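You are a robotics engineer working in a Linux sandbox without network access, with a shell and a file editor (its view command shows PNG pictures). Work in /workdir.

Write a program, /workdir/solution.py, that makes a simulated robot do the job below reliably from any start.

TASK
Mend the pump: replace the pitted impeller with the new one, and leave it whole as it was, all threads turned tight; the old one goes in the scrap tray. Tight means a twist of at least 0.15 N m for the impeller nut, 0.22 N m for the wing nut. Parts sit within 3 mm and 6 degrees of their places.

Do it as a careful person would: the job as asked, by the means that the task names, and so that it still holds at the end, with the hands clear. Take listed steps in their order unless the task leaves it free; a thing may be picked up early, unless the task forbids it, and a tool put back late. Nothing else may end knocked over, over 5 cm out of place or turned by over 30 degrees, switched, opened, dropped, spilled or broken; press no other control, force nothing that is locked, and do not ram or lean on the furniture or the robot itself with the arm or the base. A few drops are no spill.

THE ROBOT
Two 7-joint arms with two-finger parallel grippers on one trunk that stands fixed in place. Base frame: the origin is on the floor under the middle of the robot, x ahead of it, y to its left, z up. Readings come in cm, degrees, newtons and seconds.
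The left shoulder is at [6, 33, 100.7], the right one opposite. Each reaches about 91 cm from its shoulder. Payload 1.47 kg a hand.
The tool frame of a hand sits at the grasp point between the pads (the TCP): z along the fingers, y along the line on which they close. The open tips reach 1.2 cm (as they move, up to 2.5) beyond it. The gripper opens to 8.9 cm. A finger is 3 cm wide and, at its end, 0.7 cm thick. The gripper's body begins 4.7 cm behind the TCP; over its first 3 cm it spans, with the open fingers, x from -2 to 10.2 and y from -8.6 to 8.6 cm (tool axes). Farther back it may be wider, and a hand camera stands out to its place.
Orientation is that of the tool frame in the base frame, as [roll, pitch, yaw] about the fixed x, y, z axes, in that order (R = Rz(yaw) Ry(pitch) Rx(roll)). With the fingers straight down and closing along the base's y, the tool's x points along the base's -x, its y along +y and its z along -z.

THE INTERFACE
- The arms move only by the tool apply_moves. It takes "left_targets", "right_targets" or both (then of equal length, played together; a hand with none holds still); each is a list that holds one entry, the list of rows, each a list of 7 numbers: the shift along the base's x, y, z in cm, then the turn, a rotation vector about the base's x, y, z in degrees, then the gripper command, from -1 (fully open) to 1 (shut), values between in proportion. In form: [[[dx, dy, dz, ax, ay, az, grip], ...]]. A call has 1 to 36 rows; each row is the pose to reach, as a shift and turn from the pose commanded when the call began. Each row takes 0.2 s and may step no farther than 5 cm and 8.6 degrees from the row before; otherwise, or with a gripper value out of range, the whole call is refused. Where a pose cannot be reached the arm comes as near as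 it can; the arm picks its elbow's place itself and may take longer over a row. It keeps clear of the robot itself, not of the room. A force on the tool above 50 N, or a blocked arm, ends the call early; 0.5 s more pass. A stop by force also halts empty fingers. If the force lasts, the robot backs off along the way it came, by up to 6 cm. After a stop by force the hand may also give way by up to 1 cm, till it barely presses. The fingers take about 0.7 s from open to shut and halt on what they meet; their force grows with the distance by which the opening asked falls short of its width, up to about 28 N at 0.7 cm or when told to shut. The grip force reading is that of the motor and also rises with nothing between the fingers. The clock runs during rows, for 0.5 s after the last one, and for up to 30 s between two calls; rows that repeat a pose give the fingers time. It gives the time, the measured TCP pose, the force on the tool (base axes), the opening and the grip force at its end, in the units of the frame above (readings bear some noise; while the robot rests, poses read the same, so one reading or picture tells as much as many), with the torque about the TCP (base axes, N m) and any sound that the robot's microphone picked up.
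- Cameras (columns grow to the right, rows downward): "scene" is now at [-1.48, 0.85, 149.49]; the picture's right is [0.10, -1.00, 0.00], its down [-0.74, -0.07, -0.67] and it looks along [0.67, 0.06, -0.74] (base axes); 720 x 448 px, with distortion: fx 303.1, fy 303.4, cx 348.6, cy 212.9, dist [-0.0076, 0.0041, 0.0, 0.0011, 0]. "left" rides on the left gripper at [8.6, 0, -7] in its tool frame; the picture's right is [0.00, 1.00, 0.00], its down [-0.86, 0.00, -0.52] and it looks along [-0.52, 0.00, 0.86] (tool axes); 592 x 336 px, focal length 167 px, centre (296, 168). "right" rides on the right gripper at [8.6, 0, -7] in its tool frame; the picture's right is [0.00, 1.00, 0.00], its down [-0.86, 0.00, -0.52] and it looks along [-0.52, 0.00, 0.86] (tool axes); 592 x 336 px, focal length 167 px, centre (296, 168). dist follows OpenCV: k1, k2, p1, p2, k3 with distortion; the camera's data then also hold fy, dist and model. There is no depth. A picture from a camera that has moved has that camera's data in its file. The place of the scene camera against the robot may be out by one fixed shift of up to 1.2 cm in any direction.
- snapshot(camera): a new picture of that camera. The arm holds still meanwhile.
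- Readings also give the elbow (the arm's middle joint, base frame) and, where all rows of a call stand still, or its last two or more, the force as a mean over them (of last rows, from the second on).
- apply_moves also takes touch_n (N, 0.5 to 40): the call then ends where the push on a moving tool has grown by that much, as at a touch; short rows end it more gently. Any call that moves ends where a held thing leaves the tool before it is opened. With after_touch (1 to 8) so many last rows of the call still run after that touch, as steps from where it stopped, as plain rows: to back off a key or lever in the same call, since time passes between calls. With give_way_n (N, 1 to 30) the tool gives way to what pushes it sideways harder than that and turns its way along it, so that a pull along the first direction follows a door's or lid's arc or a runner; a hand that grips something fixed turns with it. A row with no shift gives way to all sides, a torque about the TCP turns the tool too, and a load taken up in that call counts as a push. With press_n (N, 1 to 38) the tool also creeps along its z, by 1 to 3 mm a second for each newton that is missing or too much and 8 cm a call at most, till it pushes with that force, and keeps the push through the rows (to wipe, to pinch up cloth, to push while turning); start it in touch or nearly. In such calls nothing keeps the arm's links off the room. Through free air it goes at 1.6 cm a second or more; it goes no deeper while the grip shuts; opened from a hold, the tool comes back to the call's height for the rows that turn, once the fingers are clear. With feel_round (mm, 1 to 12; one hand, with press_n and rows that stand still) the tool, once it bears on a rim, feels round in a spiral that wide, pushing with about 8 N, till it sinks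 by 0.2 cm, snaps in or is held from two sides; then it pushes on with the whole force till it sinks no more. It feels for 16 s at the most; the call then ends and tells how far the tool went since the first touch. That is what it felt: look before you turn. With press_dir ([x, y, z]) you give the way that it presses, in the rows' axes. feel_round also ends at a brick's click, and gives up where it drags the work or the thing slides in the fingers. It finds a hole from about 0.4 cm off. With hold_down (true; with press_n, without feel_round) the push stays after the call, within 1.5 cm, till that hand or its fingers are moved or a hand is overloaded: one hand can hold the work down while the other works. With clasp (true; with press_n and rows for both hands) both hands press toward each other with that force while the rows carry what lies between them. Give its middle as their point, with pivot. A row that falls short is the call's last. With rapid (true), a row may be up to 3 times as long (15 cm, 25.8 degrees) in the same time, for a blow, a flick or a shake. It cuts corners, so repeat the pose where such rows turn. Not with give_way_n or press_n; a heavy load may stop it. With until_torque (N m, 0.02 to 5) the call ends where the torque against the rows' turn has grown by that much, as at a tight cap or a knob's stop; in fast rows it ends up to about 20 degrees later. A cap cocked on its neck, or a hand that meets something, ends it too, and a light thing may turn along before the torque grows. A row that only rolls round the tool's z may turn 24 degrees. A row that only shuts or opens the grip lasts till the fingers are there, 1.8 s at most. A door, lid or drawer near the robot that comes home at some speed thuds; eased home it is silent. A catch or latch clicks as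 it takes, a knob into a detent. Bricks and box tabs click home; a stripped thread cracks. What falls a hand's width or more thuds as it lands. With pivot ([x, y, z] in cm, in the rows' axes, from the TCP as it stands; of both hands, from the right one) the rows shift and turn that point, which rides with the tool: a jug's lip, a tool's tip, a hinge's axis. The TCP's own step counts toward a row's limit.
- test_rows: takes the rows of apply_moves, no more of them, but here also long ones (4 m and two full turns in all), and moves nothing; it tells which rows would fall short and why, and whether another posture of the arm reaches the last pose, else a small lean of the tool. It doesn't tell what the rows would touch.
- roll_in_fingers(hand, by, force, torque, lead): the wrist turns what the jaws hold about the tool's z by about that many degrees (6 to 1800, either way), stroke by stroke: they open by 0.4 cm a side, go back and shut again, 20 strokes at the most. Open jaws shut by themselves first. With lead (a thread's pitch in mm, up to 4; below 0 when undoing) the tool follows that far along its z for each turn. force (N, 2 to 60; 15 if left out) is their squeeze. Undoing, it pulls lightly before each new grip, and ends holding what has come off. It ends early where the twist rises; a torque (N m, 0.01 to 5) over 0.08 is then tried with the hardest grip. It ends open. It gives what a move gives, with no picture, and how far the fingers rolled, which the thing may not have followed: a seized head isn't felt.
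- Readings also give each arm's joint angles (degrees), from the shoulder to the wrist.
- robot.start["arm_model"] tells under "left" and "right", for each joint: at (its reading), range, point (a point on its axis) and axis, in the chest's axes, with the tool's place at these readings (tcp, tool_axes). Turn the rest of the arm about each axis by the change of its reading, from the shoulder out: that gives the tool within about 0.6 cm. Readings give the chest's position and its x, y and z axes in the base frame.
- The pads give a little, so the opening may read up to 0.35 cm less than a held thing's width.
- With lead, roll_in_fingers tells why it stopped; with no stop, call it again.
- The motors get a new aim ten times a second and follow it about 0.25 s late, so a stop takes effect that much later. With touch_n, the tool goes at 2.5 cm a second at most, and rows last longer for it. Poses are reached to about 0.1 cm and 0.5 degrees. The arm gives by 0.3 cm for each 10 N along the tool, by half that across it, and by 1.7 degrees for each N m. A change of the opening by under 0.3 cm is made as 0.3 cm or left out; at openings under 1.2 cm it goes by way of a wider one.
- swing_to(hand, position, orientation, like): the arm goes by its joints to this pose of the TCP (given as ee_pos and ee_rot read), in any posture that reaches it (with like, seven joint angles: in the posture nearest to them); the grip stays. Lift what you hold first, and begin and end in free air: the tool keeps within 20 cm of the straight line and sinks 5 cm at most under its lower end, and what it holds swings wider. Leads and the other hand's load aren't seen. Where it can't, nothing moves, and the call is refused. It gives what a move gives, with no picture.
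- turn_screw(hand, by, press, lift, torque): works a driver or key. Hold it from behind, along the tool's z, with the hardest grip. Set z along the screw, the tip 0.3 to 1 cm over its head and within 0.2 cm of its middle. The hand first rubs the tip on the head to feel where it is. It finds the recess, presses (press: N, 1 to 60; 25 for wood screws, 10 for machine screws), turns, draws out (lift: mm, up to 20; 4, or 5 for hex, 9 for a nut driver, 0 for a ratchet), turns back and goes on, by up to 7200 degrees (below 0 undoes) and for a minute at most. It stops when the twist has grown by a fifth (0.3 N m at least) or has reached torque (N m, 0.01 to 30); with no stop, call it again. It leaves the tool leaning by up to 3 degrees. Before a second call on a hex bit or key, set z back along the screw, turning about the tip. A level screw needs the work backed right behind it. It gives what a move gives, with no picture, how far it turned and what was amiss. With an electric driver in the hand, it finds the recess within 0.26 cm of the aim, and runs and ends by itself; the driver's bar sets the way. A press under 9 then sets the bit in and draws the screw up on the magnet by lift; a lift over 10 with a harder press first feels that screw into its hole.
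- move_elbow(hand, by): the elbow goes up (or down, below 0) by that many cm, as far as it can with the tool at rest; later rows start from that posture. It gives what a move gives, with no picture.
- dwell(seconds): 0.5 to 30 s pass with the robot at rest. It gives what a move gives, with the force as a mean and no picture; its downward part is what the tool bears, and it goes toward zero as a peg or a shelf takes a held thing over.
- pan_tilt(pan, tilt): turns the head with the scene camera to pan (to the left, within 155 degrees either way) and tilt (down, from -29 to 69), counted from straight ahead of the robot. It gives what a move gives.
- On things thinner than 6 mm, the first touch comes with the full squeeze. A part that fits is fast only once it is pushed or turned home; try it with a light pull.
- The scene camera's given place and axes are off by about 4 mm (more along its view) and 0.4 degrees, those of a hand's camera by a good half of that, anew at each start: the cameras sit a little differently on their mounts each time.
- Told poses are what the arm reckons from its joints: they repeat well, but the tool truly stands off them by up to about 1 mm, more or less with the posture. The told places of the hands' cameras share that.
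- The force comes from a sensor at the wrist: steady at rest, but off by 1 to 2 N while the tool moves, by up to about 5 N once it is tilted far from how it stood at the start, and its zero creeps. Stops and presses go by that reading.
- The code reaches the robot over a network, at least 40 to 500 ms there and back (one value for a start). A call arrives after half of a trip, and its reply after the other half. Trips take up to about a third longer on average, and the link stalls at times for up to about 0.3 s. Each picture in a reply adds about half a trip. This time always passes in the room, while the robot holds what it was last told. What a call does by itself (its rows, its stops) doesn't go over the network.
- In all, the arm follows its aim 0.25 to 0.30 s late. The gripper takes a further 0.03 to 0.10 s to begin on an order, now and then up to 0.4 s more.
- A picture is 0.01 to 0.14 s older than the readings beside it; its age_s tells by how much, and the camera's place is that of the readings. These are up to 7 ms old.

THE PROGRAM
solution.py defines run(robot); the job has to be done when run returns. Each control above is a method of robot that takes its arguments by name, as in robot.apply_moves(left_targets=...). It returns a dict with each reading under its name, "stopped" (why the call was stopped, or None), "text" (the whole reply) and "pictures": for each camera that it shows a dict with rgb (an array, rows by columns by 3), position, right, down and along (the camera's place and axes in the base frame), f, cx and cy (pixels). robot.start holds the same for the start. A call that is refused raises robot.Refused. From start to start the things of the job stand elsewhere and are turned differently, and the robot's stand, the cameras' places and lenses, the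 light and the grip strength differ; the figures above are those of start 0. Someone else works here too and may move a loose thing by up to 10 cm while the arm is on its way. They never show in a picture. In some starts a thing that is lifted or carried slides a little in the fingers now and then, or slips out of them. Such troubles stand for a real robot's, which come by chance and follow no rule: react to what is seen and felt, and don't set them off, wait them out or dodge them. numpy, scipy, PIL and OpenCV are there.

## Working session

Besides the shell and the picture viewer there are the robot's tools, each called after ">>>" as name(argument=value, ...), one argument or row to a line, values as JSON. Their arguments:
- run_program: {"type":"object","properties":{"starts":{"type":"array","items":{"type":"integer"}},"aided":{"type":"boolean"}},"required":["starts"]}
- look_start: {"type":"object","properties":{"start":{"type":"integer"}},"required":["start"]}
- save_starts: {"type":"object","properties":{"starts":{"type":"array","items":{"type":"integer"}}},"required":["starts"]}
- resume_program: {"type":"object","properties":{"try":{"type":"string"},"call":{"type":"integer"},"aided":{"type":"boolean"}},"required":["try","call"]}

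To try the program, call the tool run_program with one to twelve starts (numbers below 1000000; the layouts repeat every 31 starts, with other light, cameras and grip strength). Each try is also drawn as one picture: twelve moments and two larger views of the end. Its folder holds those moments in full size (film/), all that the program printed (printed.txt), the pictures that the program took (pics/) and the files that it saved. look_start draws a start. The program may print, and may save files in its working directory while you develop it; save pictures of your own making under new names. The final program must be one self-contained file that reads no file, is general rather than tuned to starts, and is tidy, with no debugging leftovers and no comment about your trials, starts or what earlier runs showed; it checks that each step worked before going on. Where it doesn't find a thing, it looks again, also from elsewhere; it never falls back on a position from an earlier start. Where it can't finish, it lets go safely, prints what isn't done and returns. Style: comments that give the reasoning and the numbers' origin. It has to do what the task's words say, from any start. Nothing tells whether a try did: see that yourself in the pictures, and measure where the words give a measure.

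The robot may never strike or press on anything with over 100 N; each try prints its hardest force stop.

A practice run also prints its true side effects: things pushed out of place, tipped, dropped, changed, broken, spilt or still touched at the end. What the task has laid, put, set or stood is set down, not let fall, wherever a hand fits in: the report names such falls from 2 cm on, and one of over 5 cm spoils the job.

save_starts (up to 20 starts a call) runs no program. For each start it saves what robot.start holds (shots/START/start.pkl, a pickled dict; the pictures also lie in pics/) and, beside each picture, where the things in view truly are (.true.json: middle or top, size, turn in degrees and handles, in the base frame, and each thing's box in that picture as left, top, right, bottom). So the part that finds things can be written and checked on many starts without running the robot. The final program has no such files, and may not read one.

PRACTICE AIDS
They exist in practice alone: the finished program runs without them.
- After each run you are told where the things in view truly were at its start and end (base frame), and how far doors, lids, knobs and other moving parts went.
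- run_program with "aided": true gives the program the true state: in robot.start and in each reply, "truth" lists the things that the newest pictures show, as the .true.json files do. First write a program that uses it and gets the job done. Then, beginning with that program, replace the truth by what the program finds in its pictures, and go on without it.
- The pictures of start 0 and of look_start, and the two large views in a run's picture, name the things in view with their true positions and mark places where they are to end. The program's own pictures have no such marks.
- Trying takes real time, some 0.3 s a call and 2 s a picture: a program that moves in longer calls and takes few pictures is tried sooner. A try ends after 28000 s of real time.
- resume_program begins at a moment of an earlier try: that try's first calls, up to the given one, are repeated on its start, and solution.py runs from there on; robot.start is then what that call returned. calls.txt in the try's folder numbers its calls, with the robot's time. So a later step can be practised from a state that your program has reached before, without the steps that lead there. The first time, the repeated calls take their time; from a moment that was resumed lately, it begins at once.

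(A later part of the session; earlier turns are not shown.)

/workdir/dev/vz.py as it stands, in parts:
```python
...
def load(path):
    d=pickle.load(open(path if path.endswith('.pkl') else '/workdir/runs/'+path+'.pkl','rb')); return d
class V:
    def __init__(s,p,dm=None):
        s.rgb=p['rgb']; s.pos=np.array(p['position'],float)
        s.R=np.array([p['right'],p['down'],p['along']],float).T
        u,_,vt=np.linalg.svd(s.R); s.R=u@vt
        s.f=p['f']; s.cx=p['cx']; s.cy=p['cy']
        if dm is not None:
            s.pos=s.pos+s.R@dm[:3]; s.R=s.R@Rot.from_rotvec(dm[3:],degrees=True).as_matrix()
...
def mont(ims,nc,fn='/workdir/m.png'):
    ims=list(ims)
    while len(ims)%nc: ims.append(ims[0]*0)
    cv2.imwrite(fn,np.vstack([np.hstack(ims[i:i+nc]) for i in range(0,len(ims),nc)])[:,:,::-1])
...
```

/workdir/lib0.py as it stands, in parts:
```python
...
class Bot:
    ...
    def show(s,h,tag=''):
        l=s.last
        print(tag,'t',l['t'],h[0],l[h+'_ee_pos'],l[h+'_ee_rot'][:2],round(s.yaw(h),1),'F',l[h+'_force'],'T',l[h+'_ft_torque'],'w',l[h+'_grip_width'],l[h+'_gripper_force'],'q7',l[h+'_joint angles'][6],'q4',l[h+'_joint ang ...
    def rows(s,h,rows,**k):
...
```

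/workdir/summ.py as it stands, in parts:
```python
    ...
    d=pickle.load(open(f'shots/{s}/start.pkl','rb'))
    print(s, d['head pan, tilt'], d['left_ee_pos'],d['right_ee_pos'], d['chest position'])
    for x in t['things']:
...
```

View /workdir/m.png

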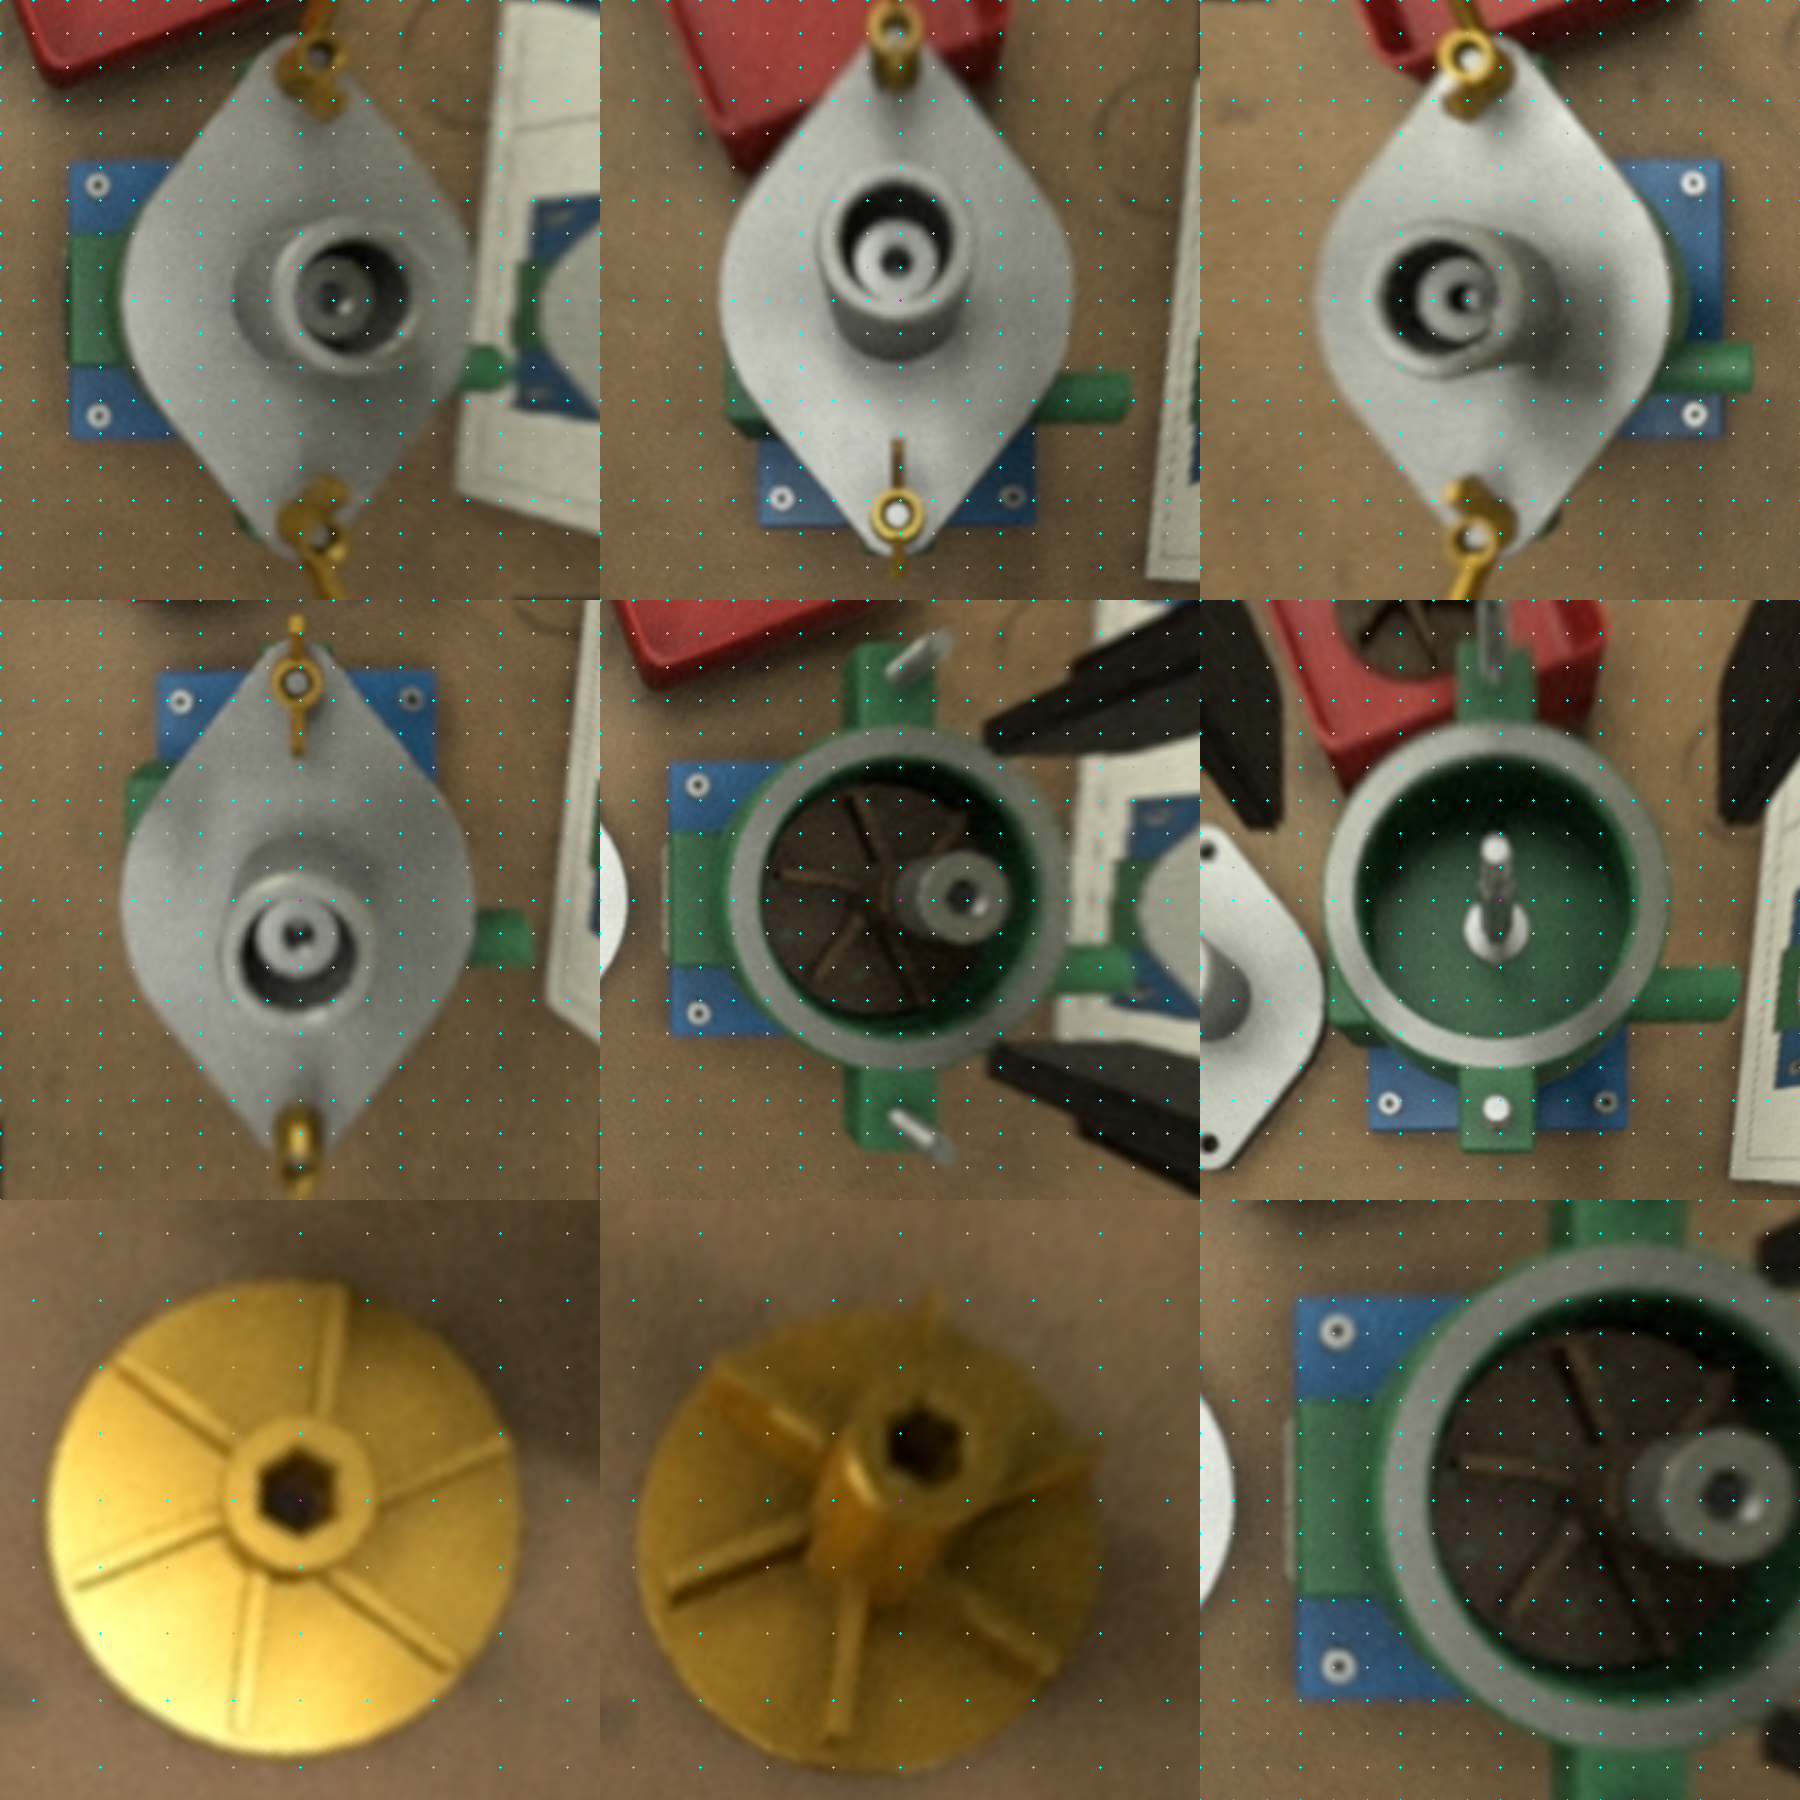

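```bash
cd /workdir && cat > src/1_head.py <<'EOF'
"""Replace the pitted impeller of the coolant pump with the new one.

The order is that of the leaflet: wing nuts, cover, impeller nut and old impeller come off; the new
impeller, its nut, the cover and the wing nuts go on. Parts wait on the bench in between.

Lengths are in cm, angles in degrees, all in the robot's base frame. A pose is (x, y, z, yaw) of the
middle of a part's foot.
"""
import cv2
import numpy as np
from scipy.optimize import least_squares
from scipy.spatial.transform import Rotation

EOF
cat > src/2_models.py <<'EOF'

# ----------------------------------------------------------------------------------------------
# Geometry helpers and the shapes of the parts
# ----------------------------------------------------------------------------------------------

def wrap(angle, period=360.0):
    """The angle brought within half a period of zero."""
    return (angle + period / 2) % period - period / 2


def heading(angle):
    return np.array([np.cos(np.radians(angle)), np.sin(np.radians(angle))])


def distance(a, b):
    """Distance on the bench, heights aside."""
    return float(np.hypot(a[0] - b[0], a[1] - b[1]))


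def placed(points, pose):
    """Points of a part's own frame in the base frame."""
    c, s = heading(pose[3])
    return np.asarray(points) @ np.array([[c, s, 0], [-s, c, 0], [0, 0, 1]]) + pose[:3]


def circle(radius, z, x=0.0, corners=48, start=0.0):
    return np.array([[x, 0, z] + radius * np.append(heading(start + 360 * i / corners), 0)
                     for i in range(corners)])


def cylinder(radius, foot, top, x=0.0):
    return np.vstack([circle(radius, foot, x), circle(radius, top, x)])


def box(xs, ys, zs):
    return np.array([[x, y, z] for x in xs for y in ys for z in zs], float)


class Shape:
    """A part as the cameras and the fingers meet it.

    solids: convex bodies (as their corners) whose joint outline is the part's outline.
    holes: rims on its top that are dark inside.
    level: the height over its foot at which most of its outline lies.
    period: the turn after which its outline repeats (0: it is round).
    """

    def __init__(self, colour, solids, holes, level, period):
        self.colour, self.solids, self.holes = colour, solids, holes
        self.level, self.period = level, period
        corners = np.vstack(solids)
        self.radius = float(np.hypot(corners[:, 0], corners[:, 1]).max())
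        self.height = float(corners[:, 2].max())

EOF
cat > src/3_vision.py <<'EOF'

# ----------------------------------------------------------------------------------------------
# Seeing
# ----------------------------------------------------------------------------------------------

# Colours are told apart by u = log(R/G) and v = log(G/B), which shadows leave alone. The bench top
# fills most of every picture and serves as the colour card: each picture is balanced so that the
# wood has its usual colour.
WOOD_U, WOOD_V = 0.22, 0.34


def ramp(x, zero, one):
    return np.clip((x - zero) / (one - zero), 0, 1)


def finger_reach(opening):
    """How far the fingertips stand beyond the TCP: they swing on 5.5 cm links."""
    return np.sqrt(5.467 ** 2 - (opening / 2 - 0.935) ** 2) - 3.0


def sample(image, pixels):
    """The image between its pixels, 0 outside of it."""
    pixels = np.float32(pixels)
    return cv2.remap(image, pixels[..., 0], pixels[..., 1], cv2.INTER_LINEAR)


def fill(mask, corners):
    hull = cv2.convexHull(np.float32(np.clip(corners, -1e4, 1e4)))
    cv2.fillConvexPoly(mask, np.int32(np.round(hull * 16)), 1, shift=4)


class View:
    """One picture with its camera.

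    mount: the correction of the told camera, as a shift and a turn in the camera's own axes.
    hand: TCP, tool rotation and opening, if the camera rides on a hand that hides part of the view.
    """

    def __init__(self, picture, mount=np.zeros(6), hand=None):
        self.rgb = np.float32(picture["rgb"])
        self.told_place = np.array(picture["position"], float)
        self.told_axes = Rotation.from_matrix(
            np.array([picture["right"], picture["down"], picture["along"]], float).T).as_matrix()
        self.focal = np.array([picture["f"], picture.get("fy", picture["f"])], float)
        self.centre = np.array([picture["cx"], picture["cy"]], float)
        self.lens = picture.get("dist")
        self.remount(mount)
        self.clear = self._unhidden(hand)
        self._balance()
        self._colours = {}

    def remount(self, mount):
        self.place = self.told_place + self.told_axes @ mount[:3]
        self.axes = self.told_axes @ Rotation.from_rotvec(mount[3:], degrees=True).as_matrix()

    def project(self, points):
        seen = (np.asarray(points, float) - self.place) @ self.axes
        xy = seen[..., :2] / np.maximum(seen[..., 2:], 0.05)
        if self.lens is not None:
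            k1, k2, p1, p2, k3 = self.lens
            xy = np.clip(xy, -2, 2)
            x, y = xy[..., 0], xy[..., 1]
            r = x * x + y * y
            radial = 1 + r * (k1 + r * (k2 + r * k3))
            xy = np.stack([x * radial + 2 * p1 * x * y + p2 * (r + 2 * x * x),
                           y * radial + p1 * (r + 2 * y * y) + 2 * p2 * x * y], -1)
        return self.centre + self.focal * xy

    def _unhidden(self, hand):
        """1 where the picture shows the room, 0 on the hand's own fingers and body."""
        hidden = np.zeros(self.rgb.shape[:2], np.uint8)
        if hand is not None:
            tcp, rotation, opening = hand
            pad, tip = opening / 2, finger_reach(opening)
            bodies = [box((-9, 2.3), (-9, 9), (-4.4, -5))]
            for side in (-1, 1):
                fingertip = box((-1.6, 1.6), side * np.array([pad - 0.1, pad + 0.9]), (tip + 0.1, tip - 4))
                finger = box((-1.7, 1.7), side * np.array([pad, pad + 1.6]), (tip - 1.4, tip - 6))
                knuckle = box((-2, 2), side * np.array([pad - 0.1, pad + 2.4]), (tip - 3.6,))
                root = box((-2, 2), side * np.array([1.5, pad + 5]), (-4.7,))
                bodies += [fingertip, finger, np.vstack([knuckle, root])]
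            for body in bodies:
                fill(hidden, self.project(rotation.apply(body) + tcp))
        hidden[[0, 1, -2, -1], :] = hidden[:, [0, 1, -2, -1]] = 1
        return np.float32(1 - hidden)

    def _balance(self):
        logs = np.log(cv2.GaussianBlur(self.rgb, (0, 0), 0.8) + 3)
        u, v = logs[..., 0] - logs[..., 1], logs[..., 1] - logs[..., 2]
        # The wood is the commonest brown; its colour is so even that the mode is sharp.
        brown = (self.clear > 0) & (abs(u - WOOD_U) < 0.15) & (abs(v - WOOD_V) < 0.17) & (logs[..., 1] > 3.7)
        wood = np.array([WOOD_U, WOOD_V, np.log(100)])
        if brown.sum() > 500:
            counts, us, vs = np.histogram2d(u[brown], v[brown], bins=30)
            i, j = np.unravel_index(cv2.GaussianBlur(counts, (0, 0), 1).argmax(), counts.shape)
            brown &= (abs(u - us[i:i + 2].mean()) < 0.05) & (abs(v - vs[j:j + 2].mean()) < 0.06)
            wood = np.array([np.median(channel[brown]) for channel in (u, v, logs[..., 1])])
        self.u, self.v = np.float32(u - wood[0] + WOOD_U), np.float32(v - wood[1] + WOOD_V)
        self.light = np.float32(np.exp(logs[..., 1] - wood[2]))
        self.rgb = cv2.GaussianBlur(self.rgb, (0, 0), 0.6) / np.float32(np.exp(wood[2]))

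    def colour(self, name):
        """How surely each pixel has that colour, from 0 to 1. Limits lie midway between colours."""
        if name not in self._colours:
            u, v, light = self.u, self.v, self.light
            tests = {
                "wood": lambda: [ramp(abs(u - WOOD_U), 0.1, 0.05), ramp(abs(v - WOOD_V), 0.14, 0.08),
                                 ramp(light, 0.3, 0.45)],
                "steel": lambda: [ramp(u + 0.6 * v, 0.36, 0.22), ramp(u, -0.24, -0.12),
                                  ramp(v, -0.25, -0.1), ramp(light, 0.2, 0.35)],
                "brass": lambda: [ramp(v - 0.12 * np.minimum(1, 2 - light), 0.36, 0.62), ramp(u, -0.15, 0),
                                  ramp(u, 0.95, 0.75)],
                "rust": lambda: [ramp(light, 0.62, 0.42), ramp(u, -0.1, 0.03), ramp(u, 0.75, 0.55),
                                 ramp(v, 0.85, 0.65)],
                "red": lambda: [ramp(u, 0.5, 0.8), ramp(v, 0.55, 0.35)],
                "green": lambda: [ramp(u, -0.2, -0.4), ramp(v, 0.05, 0.2)],
                "blue": lambda: [ramp(u, -0.15, -0.35), ramp(v, -0.05, -0.2)],
            }[name]()
            self._colours[name] = np.float32(np.min(tests, axis=0))
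        return self._colours[name]

    def from_above(self, image, middle, z, half, step):
        """The image as a map of the level z: rows run along x, columns along y."""
        offsets = step * np.arange(-round(half / step), round(half / step) + 1)
        x, y = np.meshgrid(middle[0] + offsets, middle[1] + offsets, indexing="ij")
        return sample(image, self.project(np.stack([x, y, np.full_like(x, z)], -1)))

    def onto_level(self, points, z):
        """Where the sight lines through these points meet the level z."""
        rays = points - self.place
        return self.place[:2] + rays[:, :2] * ((z - self.place[2]) / np.minimum(rays[:, 2:], -0.5))


def match(view, shape, near, radius, yaws=None):
    """Search a level for a part, within radius of the pose near. Gives the score and the pose.

    The score is the share of the part's colour inside its outline less that in a band round it:
    1 for a clean sight. Hidden pixels count for neither.
    """
    step = max(0.06, shape.radius / 30, radius / 160)
    band = max(2, round(min(0.8, 0.45 * shape.radius) / step))
    margin = round((shape.radius + 1.5 * shape.height) / step) + band
    span = max(1, round(radius / step))
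    level = near[2] + shape.level
    half = (span + margin) * step
    clear = view.from_above(view.clear, near, level, half, step)
    votes = view.from_above(view.clear * (2 * view.colour(shape.colour) - 1), near, level, half, step)
    if yaws is None:
        yaws = np.arange(0, shape.period, 7.5) if shape.period else [near[3]]
    offsets = step * np.arange(-span, span + 1)
    outside = np.hypot(*np.meshgrid(offsets, offsets)) > radius + step
    best = (-1.0, np.array(near, float))
    for yaw in yaws:
        pose = np.append(near[:3], yaw)
        inner = np.zeros((2 * margin + 1,) * 2, np.uint8)
        for solid in shape.solids:
            fill(inner, (view.onto_level(placed(solid, pose), level) - near[:2])[:, ::-1] / step + margin)
        outer = cv2.dilate(inner, cv2.getStructuringElement(cv2.MORPH_ELLIPSE, (2 * band + 1,) * 2)) - inner
        scores = 0
        for sign, zone in ((0.5, inner), (-0.5, outer)):
            zone = np.float32(zone) / max(1, zone.sum())
            seen = cv2.matchTemplate(clear, zone, cv2.TM_CCORR)
            scores = scores + sign * cv2.matchTemplate(votes, zone, cv2.TM_CCORR) / np.maximum(seen, 0.45)
        scores[outside] = -1
        i, j = np.unravel_index(scores.argmax(), scores.shape)
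        if scores[i, j] > best[0]:
            best = (float(scores[i, j]), pose + [offsets[i], offsets[j], 0, 0])
    return best


def along_outline(view, corners, pose):
    """Points 1.5 px apart on the outline of a convex body, with the outward normals in the picture."""
    pixels = view.project(placed(corners, pose))
    order = cv2.convexHull(np.float32(pixels), returnPoints=False)[:, 0]
    order = np.append(order, order[0])
    sides = np.diff(pixels[order], axis=0)
    lengths = np.maximum(np.linalg.norm(sides, axis=1), 1e-6)
    ends = np.append(0, np.cumsum(lengths))
    spots = np.arange(0.5, ends[-1], max(1.5, ends[-1] / 400))
    k = np.searchsorted(ends, spots, side="right") - 1
    share = ((spots - ends[k]) / lengths[k])[:, None]
    points = corners[order[k]] * (1 - share) + corners[order[k + 1]] * share
    normals = sides[k][:, ::-1] * [1, -1] / lengths[k, None]
    normals *= np.sign(np.sum(normals * (pixels[order[k]] - pixels.mean(0)), axis=1))[:, None]
    return points, normals


def find_edges(view, shape, pose, reach):
    """Pair points on the part's outline and holes with the edges within reach (px) of them.

    Gives the points in the part's frame, their normals, the edges' pixels and a weight for each.
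    """
    steps = np.arange(-reach - 2, reach + 2.1, 0.5)
    covers = []
    for solid in shape.solids:
        covers.append(np.zeros(view.clear.shape, np.float32))
        fill(covers[-1], view.project(placed(solid, pose)))
    covered = np.sum(covers, axis=0)
    found = []
    for index, corners in enumerate(shape.solids + shape.holes):
        points, normals = along_outline(view, corners, pose)
        if not len(points):
            continue
        pixels = view.project(placed(points, pose))
        across = pixels[:, None] + steps[:, None] * normals[:, None]
        rgb = sample(view.rgb, across)
        slope = np.linalg.norm(rgb[:, 6:-2] - rgb[:, 2:-6], axis=2)
        if index < len(covers):
            visible = sample(covered - covers[index], pixels + 1.5 * normals) < 0.1
            inside = sample(view.colour(shape.colour), across)
        else:
            visible = True
            inside = -np.log(rgb.sum(2) + 0.1)
        visible = visible & (sample(view.clear, pixels[:, None] + [[-1.5], [1.5]] * normals[:, None]).min(1) > 0.9)
        # The colour says which edge is the part's; the steepest slope says just where it lies.
        drop = np.clip(inside[:, :-8] - inside[:, 8:], 0, 1)
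        merit = slope * drop * np.exp(-0.5 * (steps[4:-4] / reach) ** 2)
        rows, k = np.arange(len(points)), merit.argmax(1)
        window = np.exp(-0.5 * (steps[4:-4] - steps[4:-4][k, None]) ** 2 / 1.2 ** 2) * slope ** 2
        shift = window @ steps[4:-4] / (window.sum(1) + 1e-9)
        weights = ramp(drop[rows, k], 0.2, 0.6) * ramp(slope[rows, k], 0.03, 0.12)
        found.append([part[visible] for part in (points, normals, pixels + shift[:, None] * normals, weights)])
    return [np.concatenate(parts) for parts in zip(*found)]


def fit(views, shape, pose, freedom, mount=None):
    """Fit a part's pose to the edges in one or more views. Gives pose, share of fitting edges, mount.

    freedom: how far x, y, z and yaw may be off. With mount, the camera's mount is fitted too; it
    is told to about 0.25 cm and 0.25 degrees.
    """
    start = np.append(pose, np.zeros(6) if mount is None else mount)
    prior = np.append(pose, np.zeros(6))
    spread = np.append(freedom, np.full(6, 0.0 if mount is None else 0.25))
    free = spread > 0
    state = start.copy()

    def misses(values, edges):
        state[free] = values
        result = []
        for view, (points, normals, pixels, _) in zip(views, edges):
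            if mount is not None:
                view.remount(state[4:])
            result.append(np.sum((view.project(placed(points, state[:4])) - pixels) * normals, axis=1))
        return np.concatenate(result)

    def costs(values, edges, weights, scale):
        miss = misses(values, edges)
        # Neighbouring edge points err alike, so each counts for little against the prior.
        return np.append(0.5 * weights * miss / np.sqrt(1 + abs(miss) / scale),
                         (values - prior[free]) / spread[free])

    for reach in (5, 3.5, 2.5, 2):
        edges = [find_edges(view, shape, state[:4], reach) for view in views]
        weights = np.concatenate([edge[3] for edge in edges])
        if weights.sum() < 8:
            return np.array(pose, float), 0.0, mount
        values = least_squares(costs, state[free], args=(edges, weights, reach / 8), max_nfev=12).x
        miss = misses(values, edges)
    return state[:4], float(np.mean((abs(miss) < 1) & (weights > 0.3))), state[4:]

EOF
cat > dev/shapes0.py <<'EOF'
def cover_shape(R=5.4,re=1.2,t=0.9,rb=2.1,rh=1.5,h=3.6):
    return Shape("steel",[np.vstack([cylinder(R,0,t),cylinder(re,0,t,6.8),cylinder(re,0,t,-6.8)]),cylinder(rb,t,h)],[circle(rh,h)],t,180)
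EOF
cat > dev/env.py <<'EOF'
import sys,glob,pickle; sys.path.insert(0,'/workdir/dev')
import numpy as np
for f in ['1_head','2_models','3_vision']: exec(open(f'/workdir/src/{f}.py').read())
from vz import load,tru,mont
np.set_printoptions(precision=3,suppress=True,linewidth=200)
def hand_of(d):
    r=d['read'];p=d['pic']
    return 'left' if np.linalg.norm(np.array(r['left_ee_pos'])-p['position'])<np.linalg.norm(np.array(r['right_ee_pos'])-p['position']) else 'right'
def view(name,mount=np.zeros(6)):
    d=load(name); r=d['read']; hd=None
    if 'left_ee_pos' in r and 'dist' not in d['pic']:
        h=hand_of(d); hd=(np.array(r[h+'_ee_pos']),Rotation.from_euler('xyz',r[h+'_ee_rot'],degrees=True),r[h+'_grip_width'])
    v=View(d['pic'],mount,hd); v.raw=d['pic']['rgb']; v.d=d; v.name=name; return v
def draw(v,shape,pose,half=100,k=3,reach=2,mask=True):
    uv=v.project(pose[:3]+[0,0,shape.level]); off=half-uv
    M=np.array([[k,0,off[0]*k],[0,k,off[1]*k]],float)
    src=v.raw.copy()
    if mask: src[...,2]=np.where(v.clear>0,src[...,2],np.minimum(255,src[...,2]+50.))
    im=cv2.warpAffine(src,M,(int(2*half*k),int(2*half*k)),flags=cv2.INTER_CUBIC); im=(255*(im/255.)**0.8).astype(np.uint8)
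    pts,n,px,w=find_edges(v,shape,pose,reach)
    for q,e,ww in zip(v.project(placed(pts,pose)),px,w):
        cv2.circle(im,tuple(np.int32(np.round((q+off)*k))),1,(0,255,255),-1)
        if ww>0.3: cv2.circle(im,tuple(np.int32(np.round((e+off)*k))),1,(255,0,255),-1)
    cv2.putText(im,v.name[-28:],(5,18),0,0.5,(255,255,0),1); return im
EOF
cat > dev/t2.py <<'EOF'
exec(open('/workdir/dev/env.py').read()); exec(open('/workdir/dev/shapes0.py').read())
import time
C=cover_shape()
vs=[view('004_start0/a%d'%i) for i in range(4)]
t=time.time()
for v in vs: print(match(v,C,np.array([66,3,81.4,0]),8))
print(time.time()-t)
p,q,m=fit(vs,C,np.array([68,5,81.4,90.]),[1,1,1,3],np.zeros(6)); print(p,q,m,time.time()-t)
mont([draw(v,C,p) for v in vs]+[draw(view('007_start0/'+n,m),C,np.array(pp)) for n,pp in [('c0',p),('c1',p),('c4',[54.6,4.9,85.5,90]),('c5',[54.5,5,74,90]),('c6',[54.5,5,74,90])]],3)
EOF
python dev/t2.py
```

```text
Traceback (most recent call last):
  File "/workdir/dev/t2.py", line 6, in <module>
    for v in vs: print(match(v,C,np.array([66,3,81.4,0]),8))
                       ~~~~~^^^^^^^^^^^^^^^^^^^^^^^^^^^^^^^
  File "<string>", line 162, in match
cv2.error: OpenCV(4.12.0) /io/opencv/modules/imgproc/src/templmatch.cpp:1168: error: (-215:Assertion failed) (depth == CV_8U || depth == CV_32F) && type == _templ.type() && _img.dims() <= 2 in function 'matchTemplate'
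```

View /workdir/m.png

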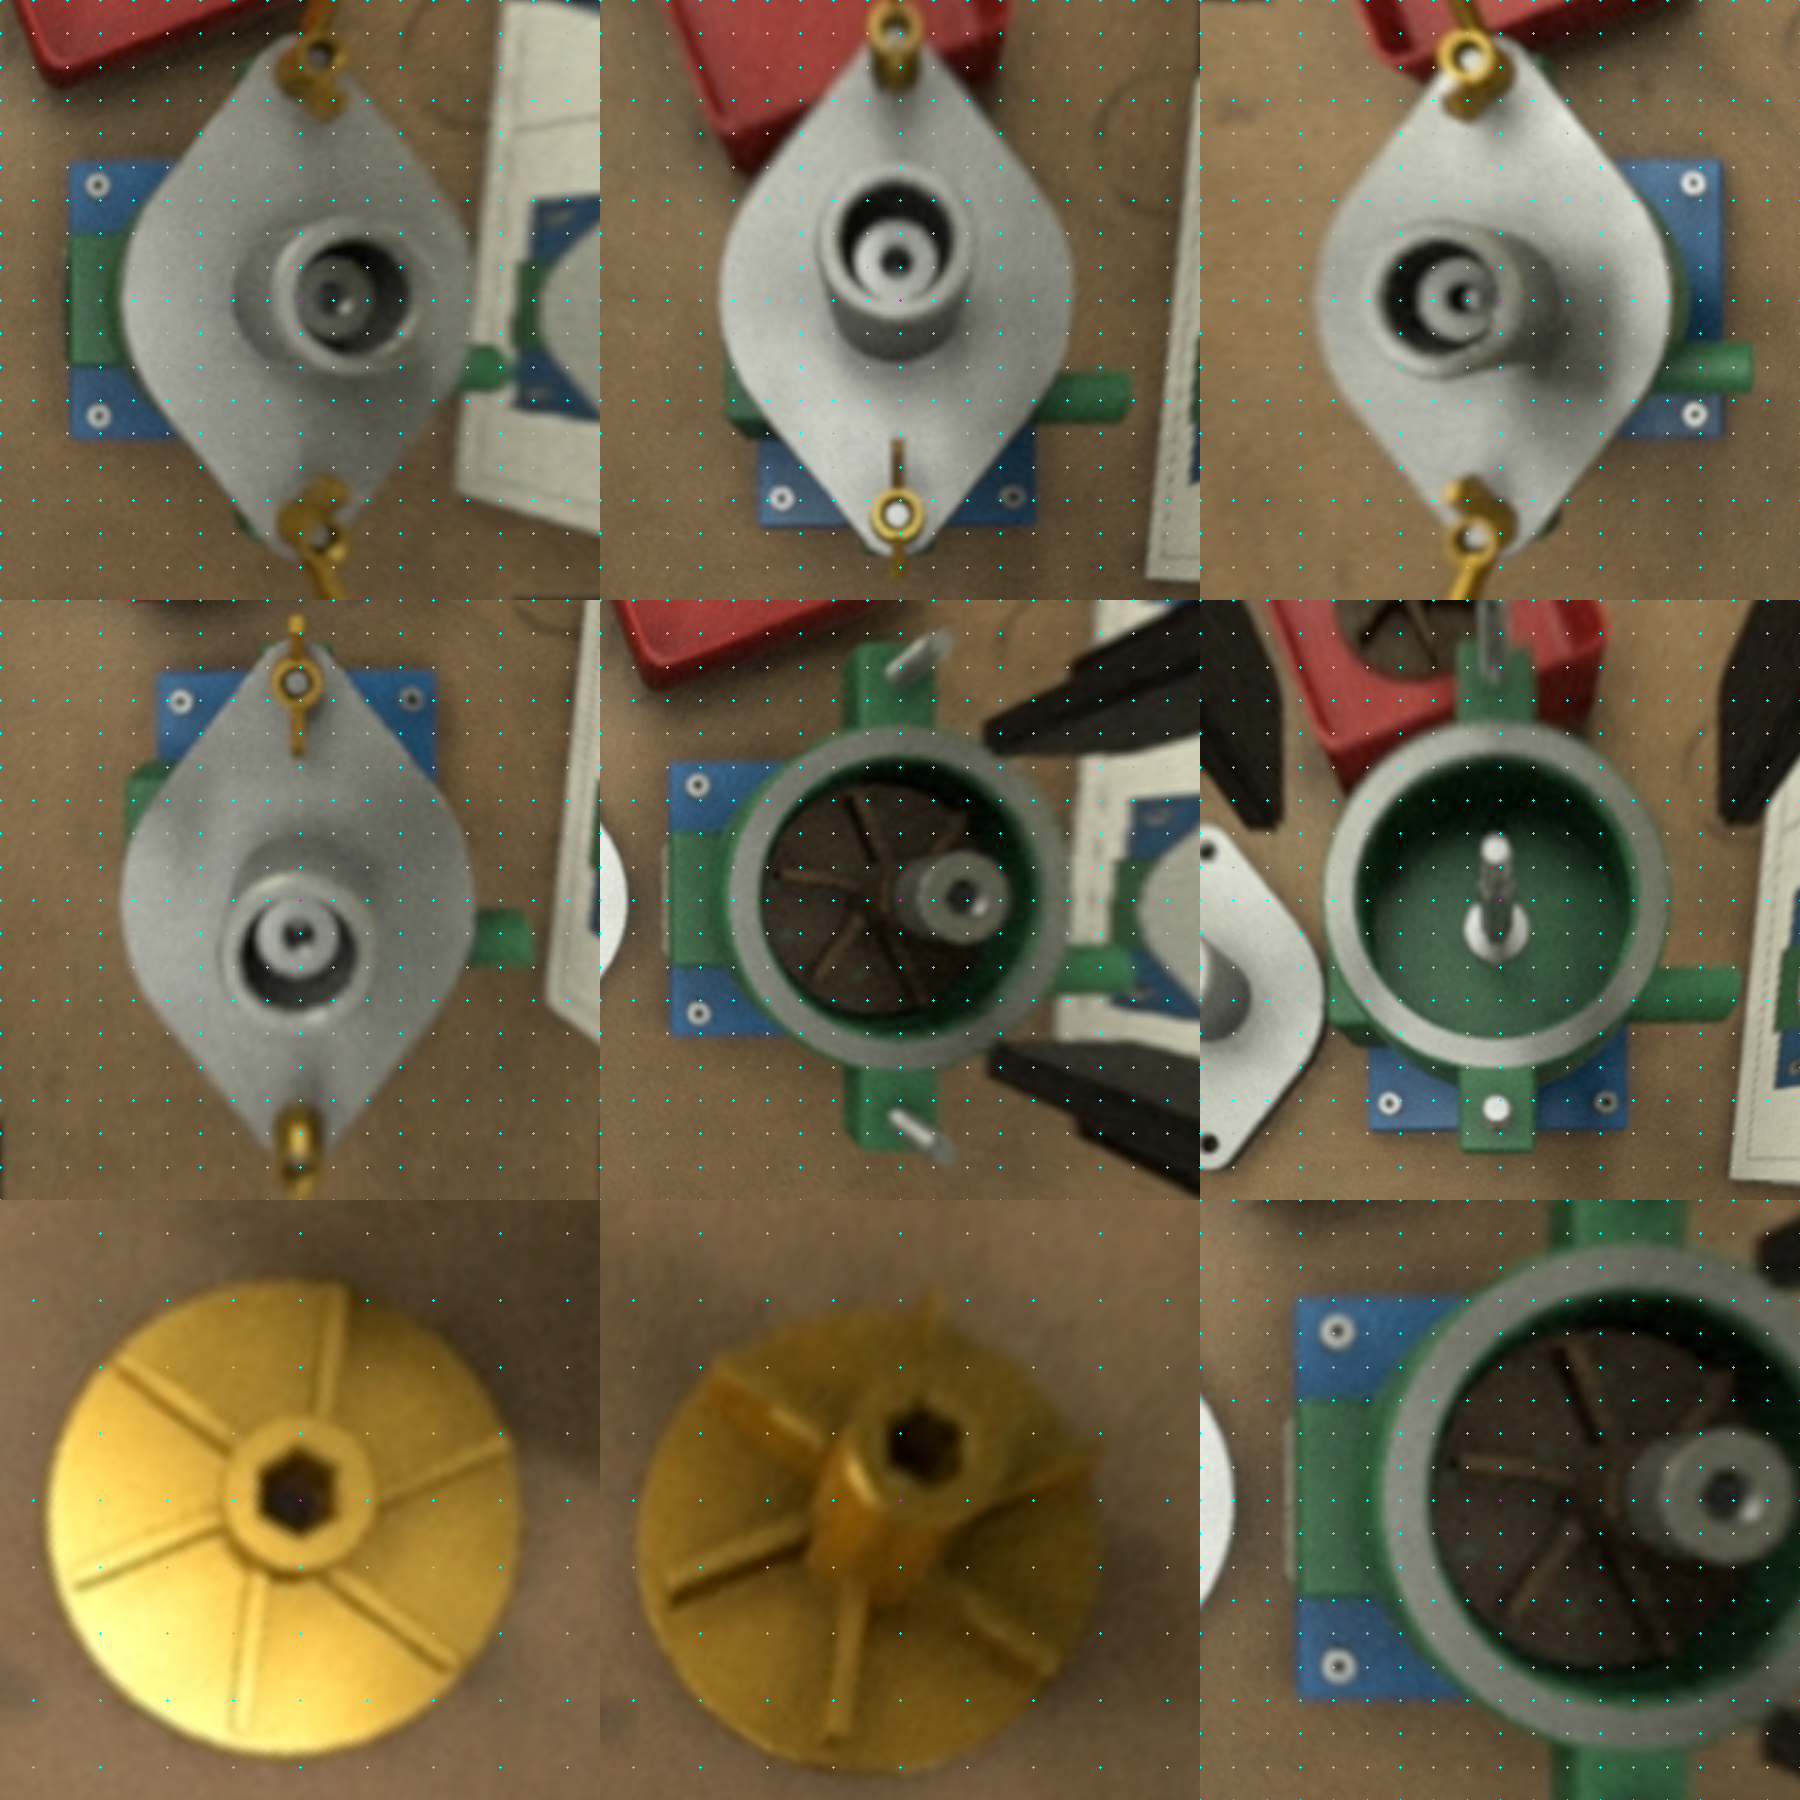

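```bash
cd /workdir && sed -i 's|zone = np.float32(zone) / max(1, zone.sum())|zone = np.float32(zone / max(1, zone.sum()))|' src/3_vision.py && sed -i 's/half=100,k=3/half=100,k=2.5/' dev/env.py && python dev/t2.py
```

```text
(0.7366892099380493, array([67.867,  5.133, 81.4  , 90.   ]))
(0.8444889783859253, array([67.867,  5.133, 81.4  , 90.   ]))
(0.826614499092102, array([67.6  ,  4.867, 81.4  , 90.   ]))
(0.8583714365959167, array([67.867,  4.867, 81.4  , 90.   ]))
0.38297128677368164Traceback (most recent call last):
  File "/workdir/dev/t2.py", line 8, in <module>
    p,q,m=fit(vs,C,np.array([68,5,81.4,90.]),[1,1,1,3],np.zeros(6)); print(p,q,m,time.time()-t)
          ~~~^^^^^^^^^^^^^^^^^^^^^^^^^^^^^^^^^^^^^^^^^^^^^^^^^^^^^^
  File "<string>", line 254, in fit
  File "<string>", line 222, in find_edges
IndexError: boolean index did not match indexed array along axis 1; size of axis is 3 but size of corresponding boolean axis is 234
```

```bash
cd /workdir && python - <<'EOF'
s=open('src/3_vision.py').read()
s=s.replace("visible = sample(covered - covers[index], pixels + 1.5 * normals) < 0.1","visible = sample(covered - covers[index], (pixels + 1.5 * normals)[None])[0] < 0.1")
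open('src/3_vision.py','w').write(s)
EOF
python dev/t2.py
```

```text
(0.7366892099380493, array([67.867,  5.133, 81.4  , 90.   ]))
(0.8444889783859253, array([67.867,  5.133, 81.4  , 90.   ]))
(0.826614499092102, array([67.6  ,  4.867, 81.4  , 90.   ]))
(0.8583714365959167, array([67.867,  4.867, 81.4  , 90.   ]))
0.3802943229675293
[67.886  5.079 81.157 90.324] 0.8571428571428571 [-0.017 -0.169 -0.124  0.132  0.002  0.007] 0.4846029281616211
```

View /workdir/m.png

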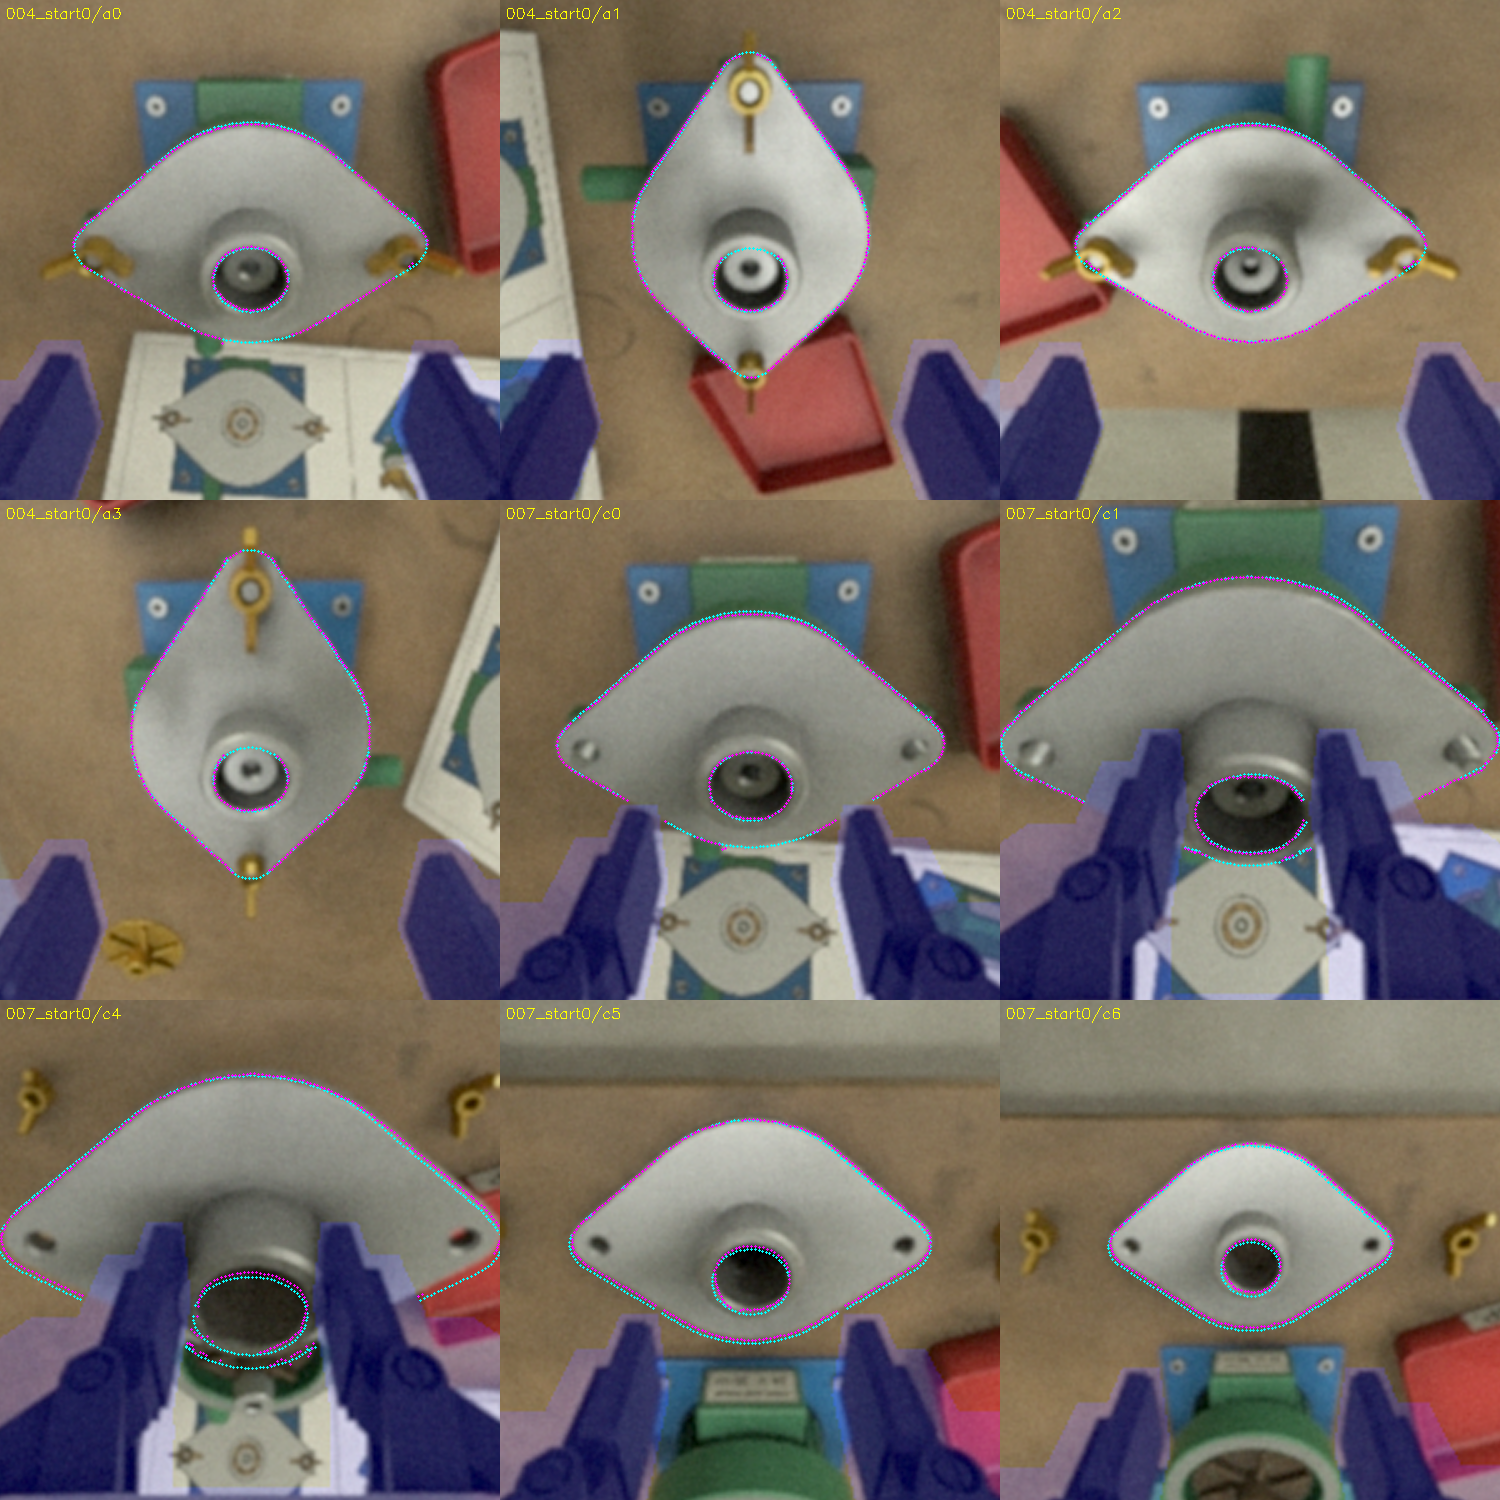

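```bash
cd /workdir && cat > dev/dims.py <<'EOF'
exec(open('/workdir/dev/env.py').read())
def sdist(v,corners,pose,px):
    p=v.project(placed(corners,pose)); o=cv2.convexHull(np.float32(p),returnPoints=False)[:,0]; h=p[o]
    s=np.roll(h,-1,0)-h; L=np.linalg.norm(s,axis=1); ok=L>1e-3; h=h[ok]; s=s[ok]/L[ok,None]
    n=s[:,::-1]*[1,-1]; n*=np.sign(np.sum(n*(h-p.mean(0)),1))[:,None]
    return ((px[:,None]-h[None])*n[None]).sum(2).max(1)
def fitdims(fn,d0,dsig,obs,mounts,msig=0.25,iters=4,verbose=True):
    """obs: list of (views,pose,freedom); each view has .mk key into mounts"""
    names=list(d0); keys=list(mounts)
    x0=np.concatenate([[d0[n] for n in names]]+[o[1] for o in obs]+[mounts[k] for k in keys]).astype(float)
    sig=np.concatenate([[dsig.get(n,dsig['*']) for n in names]]+[o[2] for o in obs]+[np.full(6,msig) for k in keys]).astype(float)
    free=sig>0; x=x0.copy(); nd=len(names)
    def unpack(x):
        sh=fn(**dict(zip(names,x[:nd]))); ps=x[nd:nd+4*len(obs)].reshape(-1,4); ms=dict(zip(keys,x[nd+4*len(obs):].reshape(-1,6)))
        for o in obs:
            for v in o[0]: v.remount(ms[v.mk])
        return sh,ps,ms
    for it in range(iters):
        sh,ps,ms=unpack(x); E=[]
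        for i,o in enumerate(obs):
            for v in o[0]:
                pts,n,px,w=find_edges(v,sh,ps[i],[4,3,2.5,2,2,2][it]); mp=v.project(placed(pts,ps[i]))
                a=np.argmin([abs(sdist(v,c,ps[i],mp)) for c in sh.solids+sh.holes],0)
                for k in set(a): 
                    m=(a==k)&(w>0.1)
                    if m.any(): E.append((i,v,k,px[m],w[m]))
        def res(z,raw=False):
            x[free]=z; sh,ps,ms=unpack(x); C=sh.solids+sh.holes
            r=[sdist(v,C[k],ps[i],px) for i,v,k,px,w in E]
            if raw: return r
            r=np.concatenate(r); w=np.concatenate([e[4] for e in E])
            return np.append(0.5*w*r/np.sqrt(1+abs(r)/0.4),(z-x0[free])/sig[free])
        z=least_squares(res,x[free],max_nfev=6).x; r=res(z,True)
    sh,ps,ms=unpack(x)
    if verbose:
        print({n:round(float(v),3) for n,v in zip(names,x[:nd])},'med',np.median(abs(np.concatenate(r))))
        for o,p in zip(obs,ps): print('  ',o[0][0].name,p,p-o[1])
        for k in keys: print('  mount',k,ms[k])
    return sh,ps,ms
def vw(n):
    v=view(n); st=n.split('_start')[1].split('/')[0]
    v.mk=st+(hand_of(v.d)[0] if 'left_ee_pos' in v.d['read'] else 'r'); return v
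def tpose(v,name,near=None):
    c=tru(v.d,name); c.sort(key=lambda x:distance(x['centre'],near if near is not None else v.place+10*v.axes[:,2])); x=c[0]
    return np.array([x['centre'][0],x['centre'][1],x['foot_top_z'][0],x['yaw']])
EOF
cat > dev/t3.py <<'EOF'
exec(open('/workdir/dev/dims.py').read())
def cover(R,re,t0,t,rh,h):
    return Shape("steel",[np.vstack([cylinder(R,t0,t),cylinder(re,t0,t,6.8),cylinder(re,t0,t,-6.8)]),cylinder(2.1,t,3.55)],[circle(rh,h)],t,180)
F=[.2,.2,.03,1]
obs=[([vw('004_start0/'+n) for n in 'a0 a1 a2 a3 a4 a5 a6'.split()]+[vw('007_start0/'+n) for n in ['c0','left_w0']],np.array([68,5,81.4,90]),F),
([vw('007_start0/right_w0'),vw('007_start0/right_w1')],np.array([68,5,81.4,90]),F),
([vw('007_start0/c5'),vw('007_start0/c6'),vw('007_start0/n1'),vw('012_start0/c0')],np.array([54.5,5,74,90]),F),
([vw('007_start0/c4')],np.array([54.6,4.9,85.5,90]),[.2,.2,.1,1]),
([vw('007_start4/'+n) for n in ['c0','left_w0','left_w1']],np.array([68,0,81.4,90]),F),
([vw('007_start4/'+n) for n in ['right_w0','right_w1']],np.array([68,0,81.4,90]),F),
([vw('007_start4/c5'),vw('007_start4/c6'),vw('007_start4/n1')],np.array([54.4,0,74,90]),F),
([vw('007_start4/c4')],np.array([54.5,0,85.4,90]),[.2,.2,.1,1]),
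]
sh,ps,ms=fitdims(cover,dict(R=5.4,re=1.2,t0=0,t=0.9,rh=1.5,h=3.6),{'*':0.2},obs,{k:np.zeros(6) for k in ['0l','0r','4l','4r']})
pickle.dump(ms,open('/workdir/dev/mounts.pkl','wb'))
EOF
time python dev/t3.py
```

```text
{'R': 5.36, 're': 1.174, 't0': 0.429, 't': 0.88, 'rh': 1.503, 'h': 3.536} med 0.18120283671172144
   004_start0/a0 [67.893  5.093 81.394 90.129] [-0.107  0.093 -0.006  0.129]
   007_start0/right_w0 [67.939  4.938 81.396 89.85 ] [-0.061 -0.062 -0.004 -0.15 ]
   007_start0/c5 [54.374  5.072 74.01  90.075] [-0.126  0.072  0.01   0.075]
   007_start0/c4 [54.484  4.994 85.447 90.642] [-0.116  0.094 -0.053  0.642]
   007_start4/c0 [68.07   0.043 81.4   90.193] [ 0.07   0.043 -0.     0.193]
   007_start4/right_w0 [67.978 -0.066 81.401 90.041] [-0.022 -0.066  0.001  0.041]
   007_start4/c5 [54.485  0.028 73.995 89.975] [ 0.085  0.028 -0.005 -0.025]
   007_start4/c4 [54.551  0.105 85.449 89.983] [ 0.051  0.105  0.049 -0.017]
  mount 0l [-0.006 -0.09  -0.2    0.036 -0.055  0.217]
  mount 0r [-0.016  0.148 -0.21   0.143 -0.027 -0.011]
  mount 4l [-0.043  0.088  0.008 -0.103  0.165  0.067]
  mount 4r [-0.313  0.022  0.077 -0.032 -0.155 -0.032]
real	0m22.959s
user	0m25.253s
sys	0m0.238s
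```

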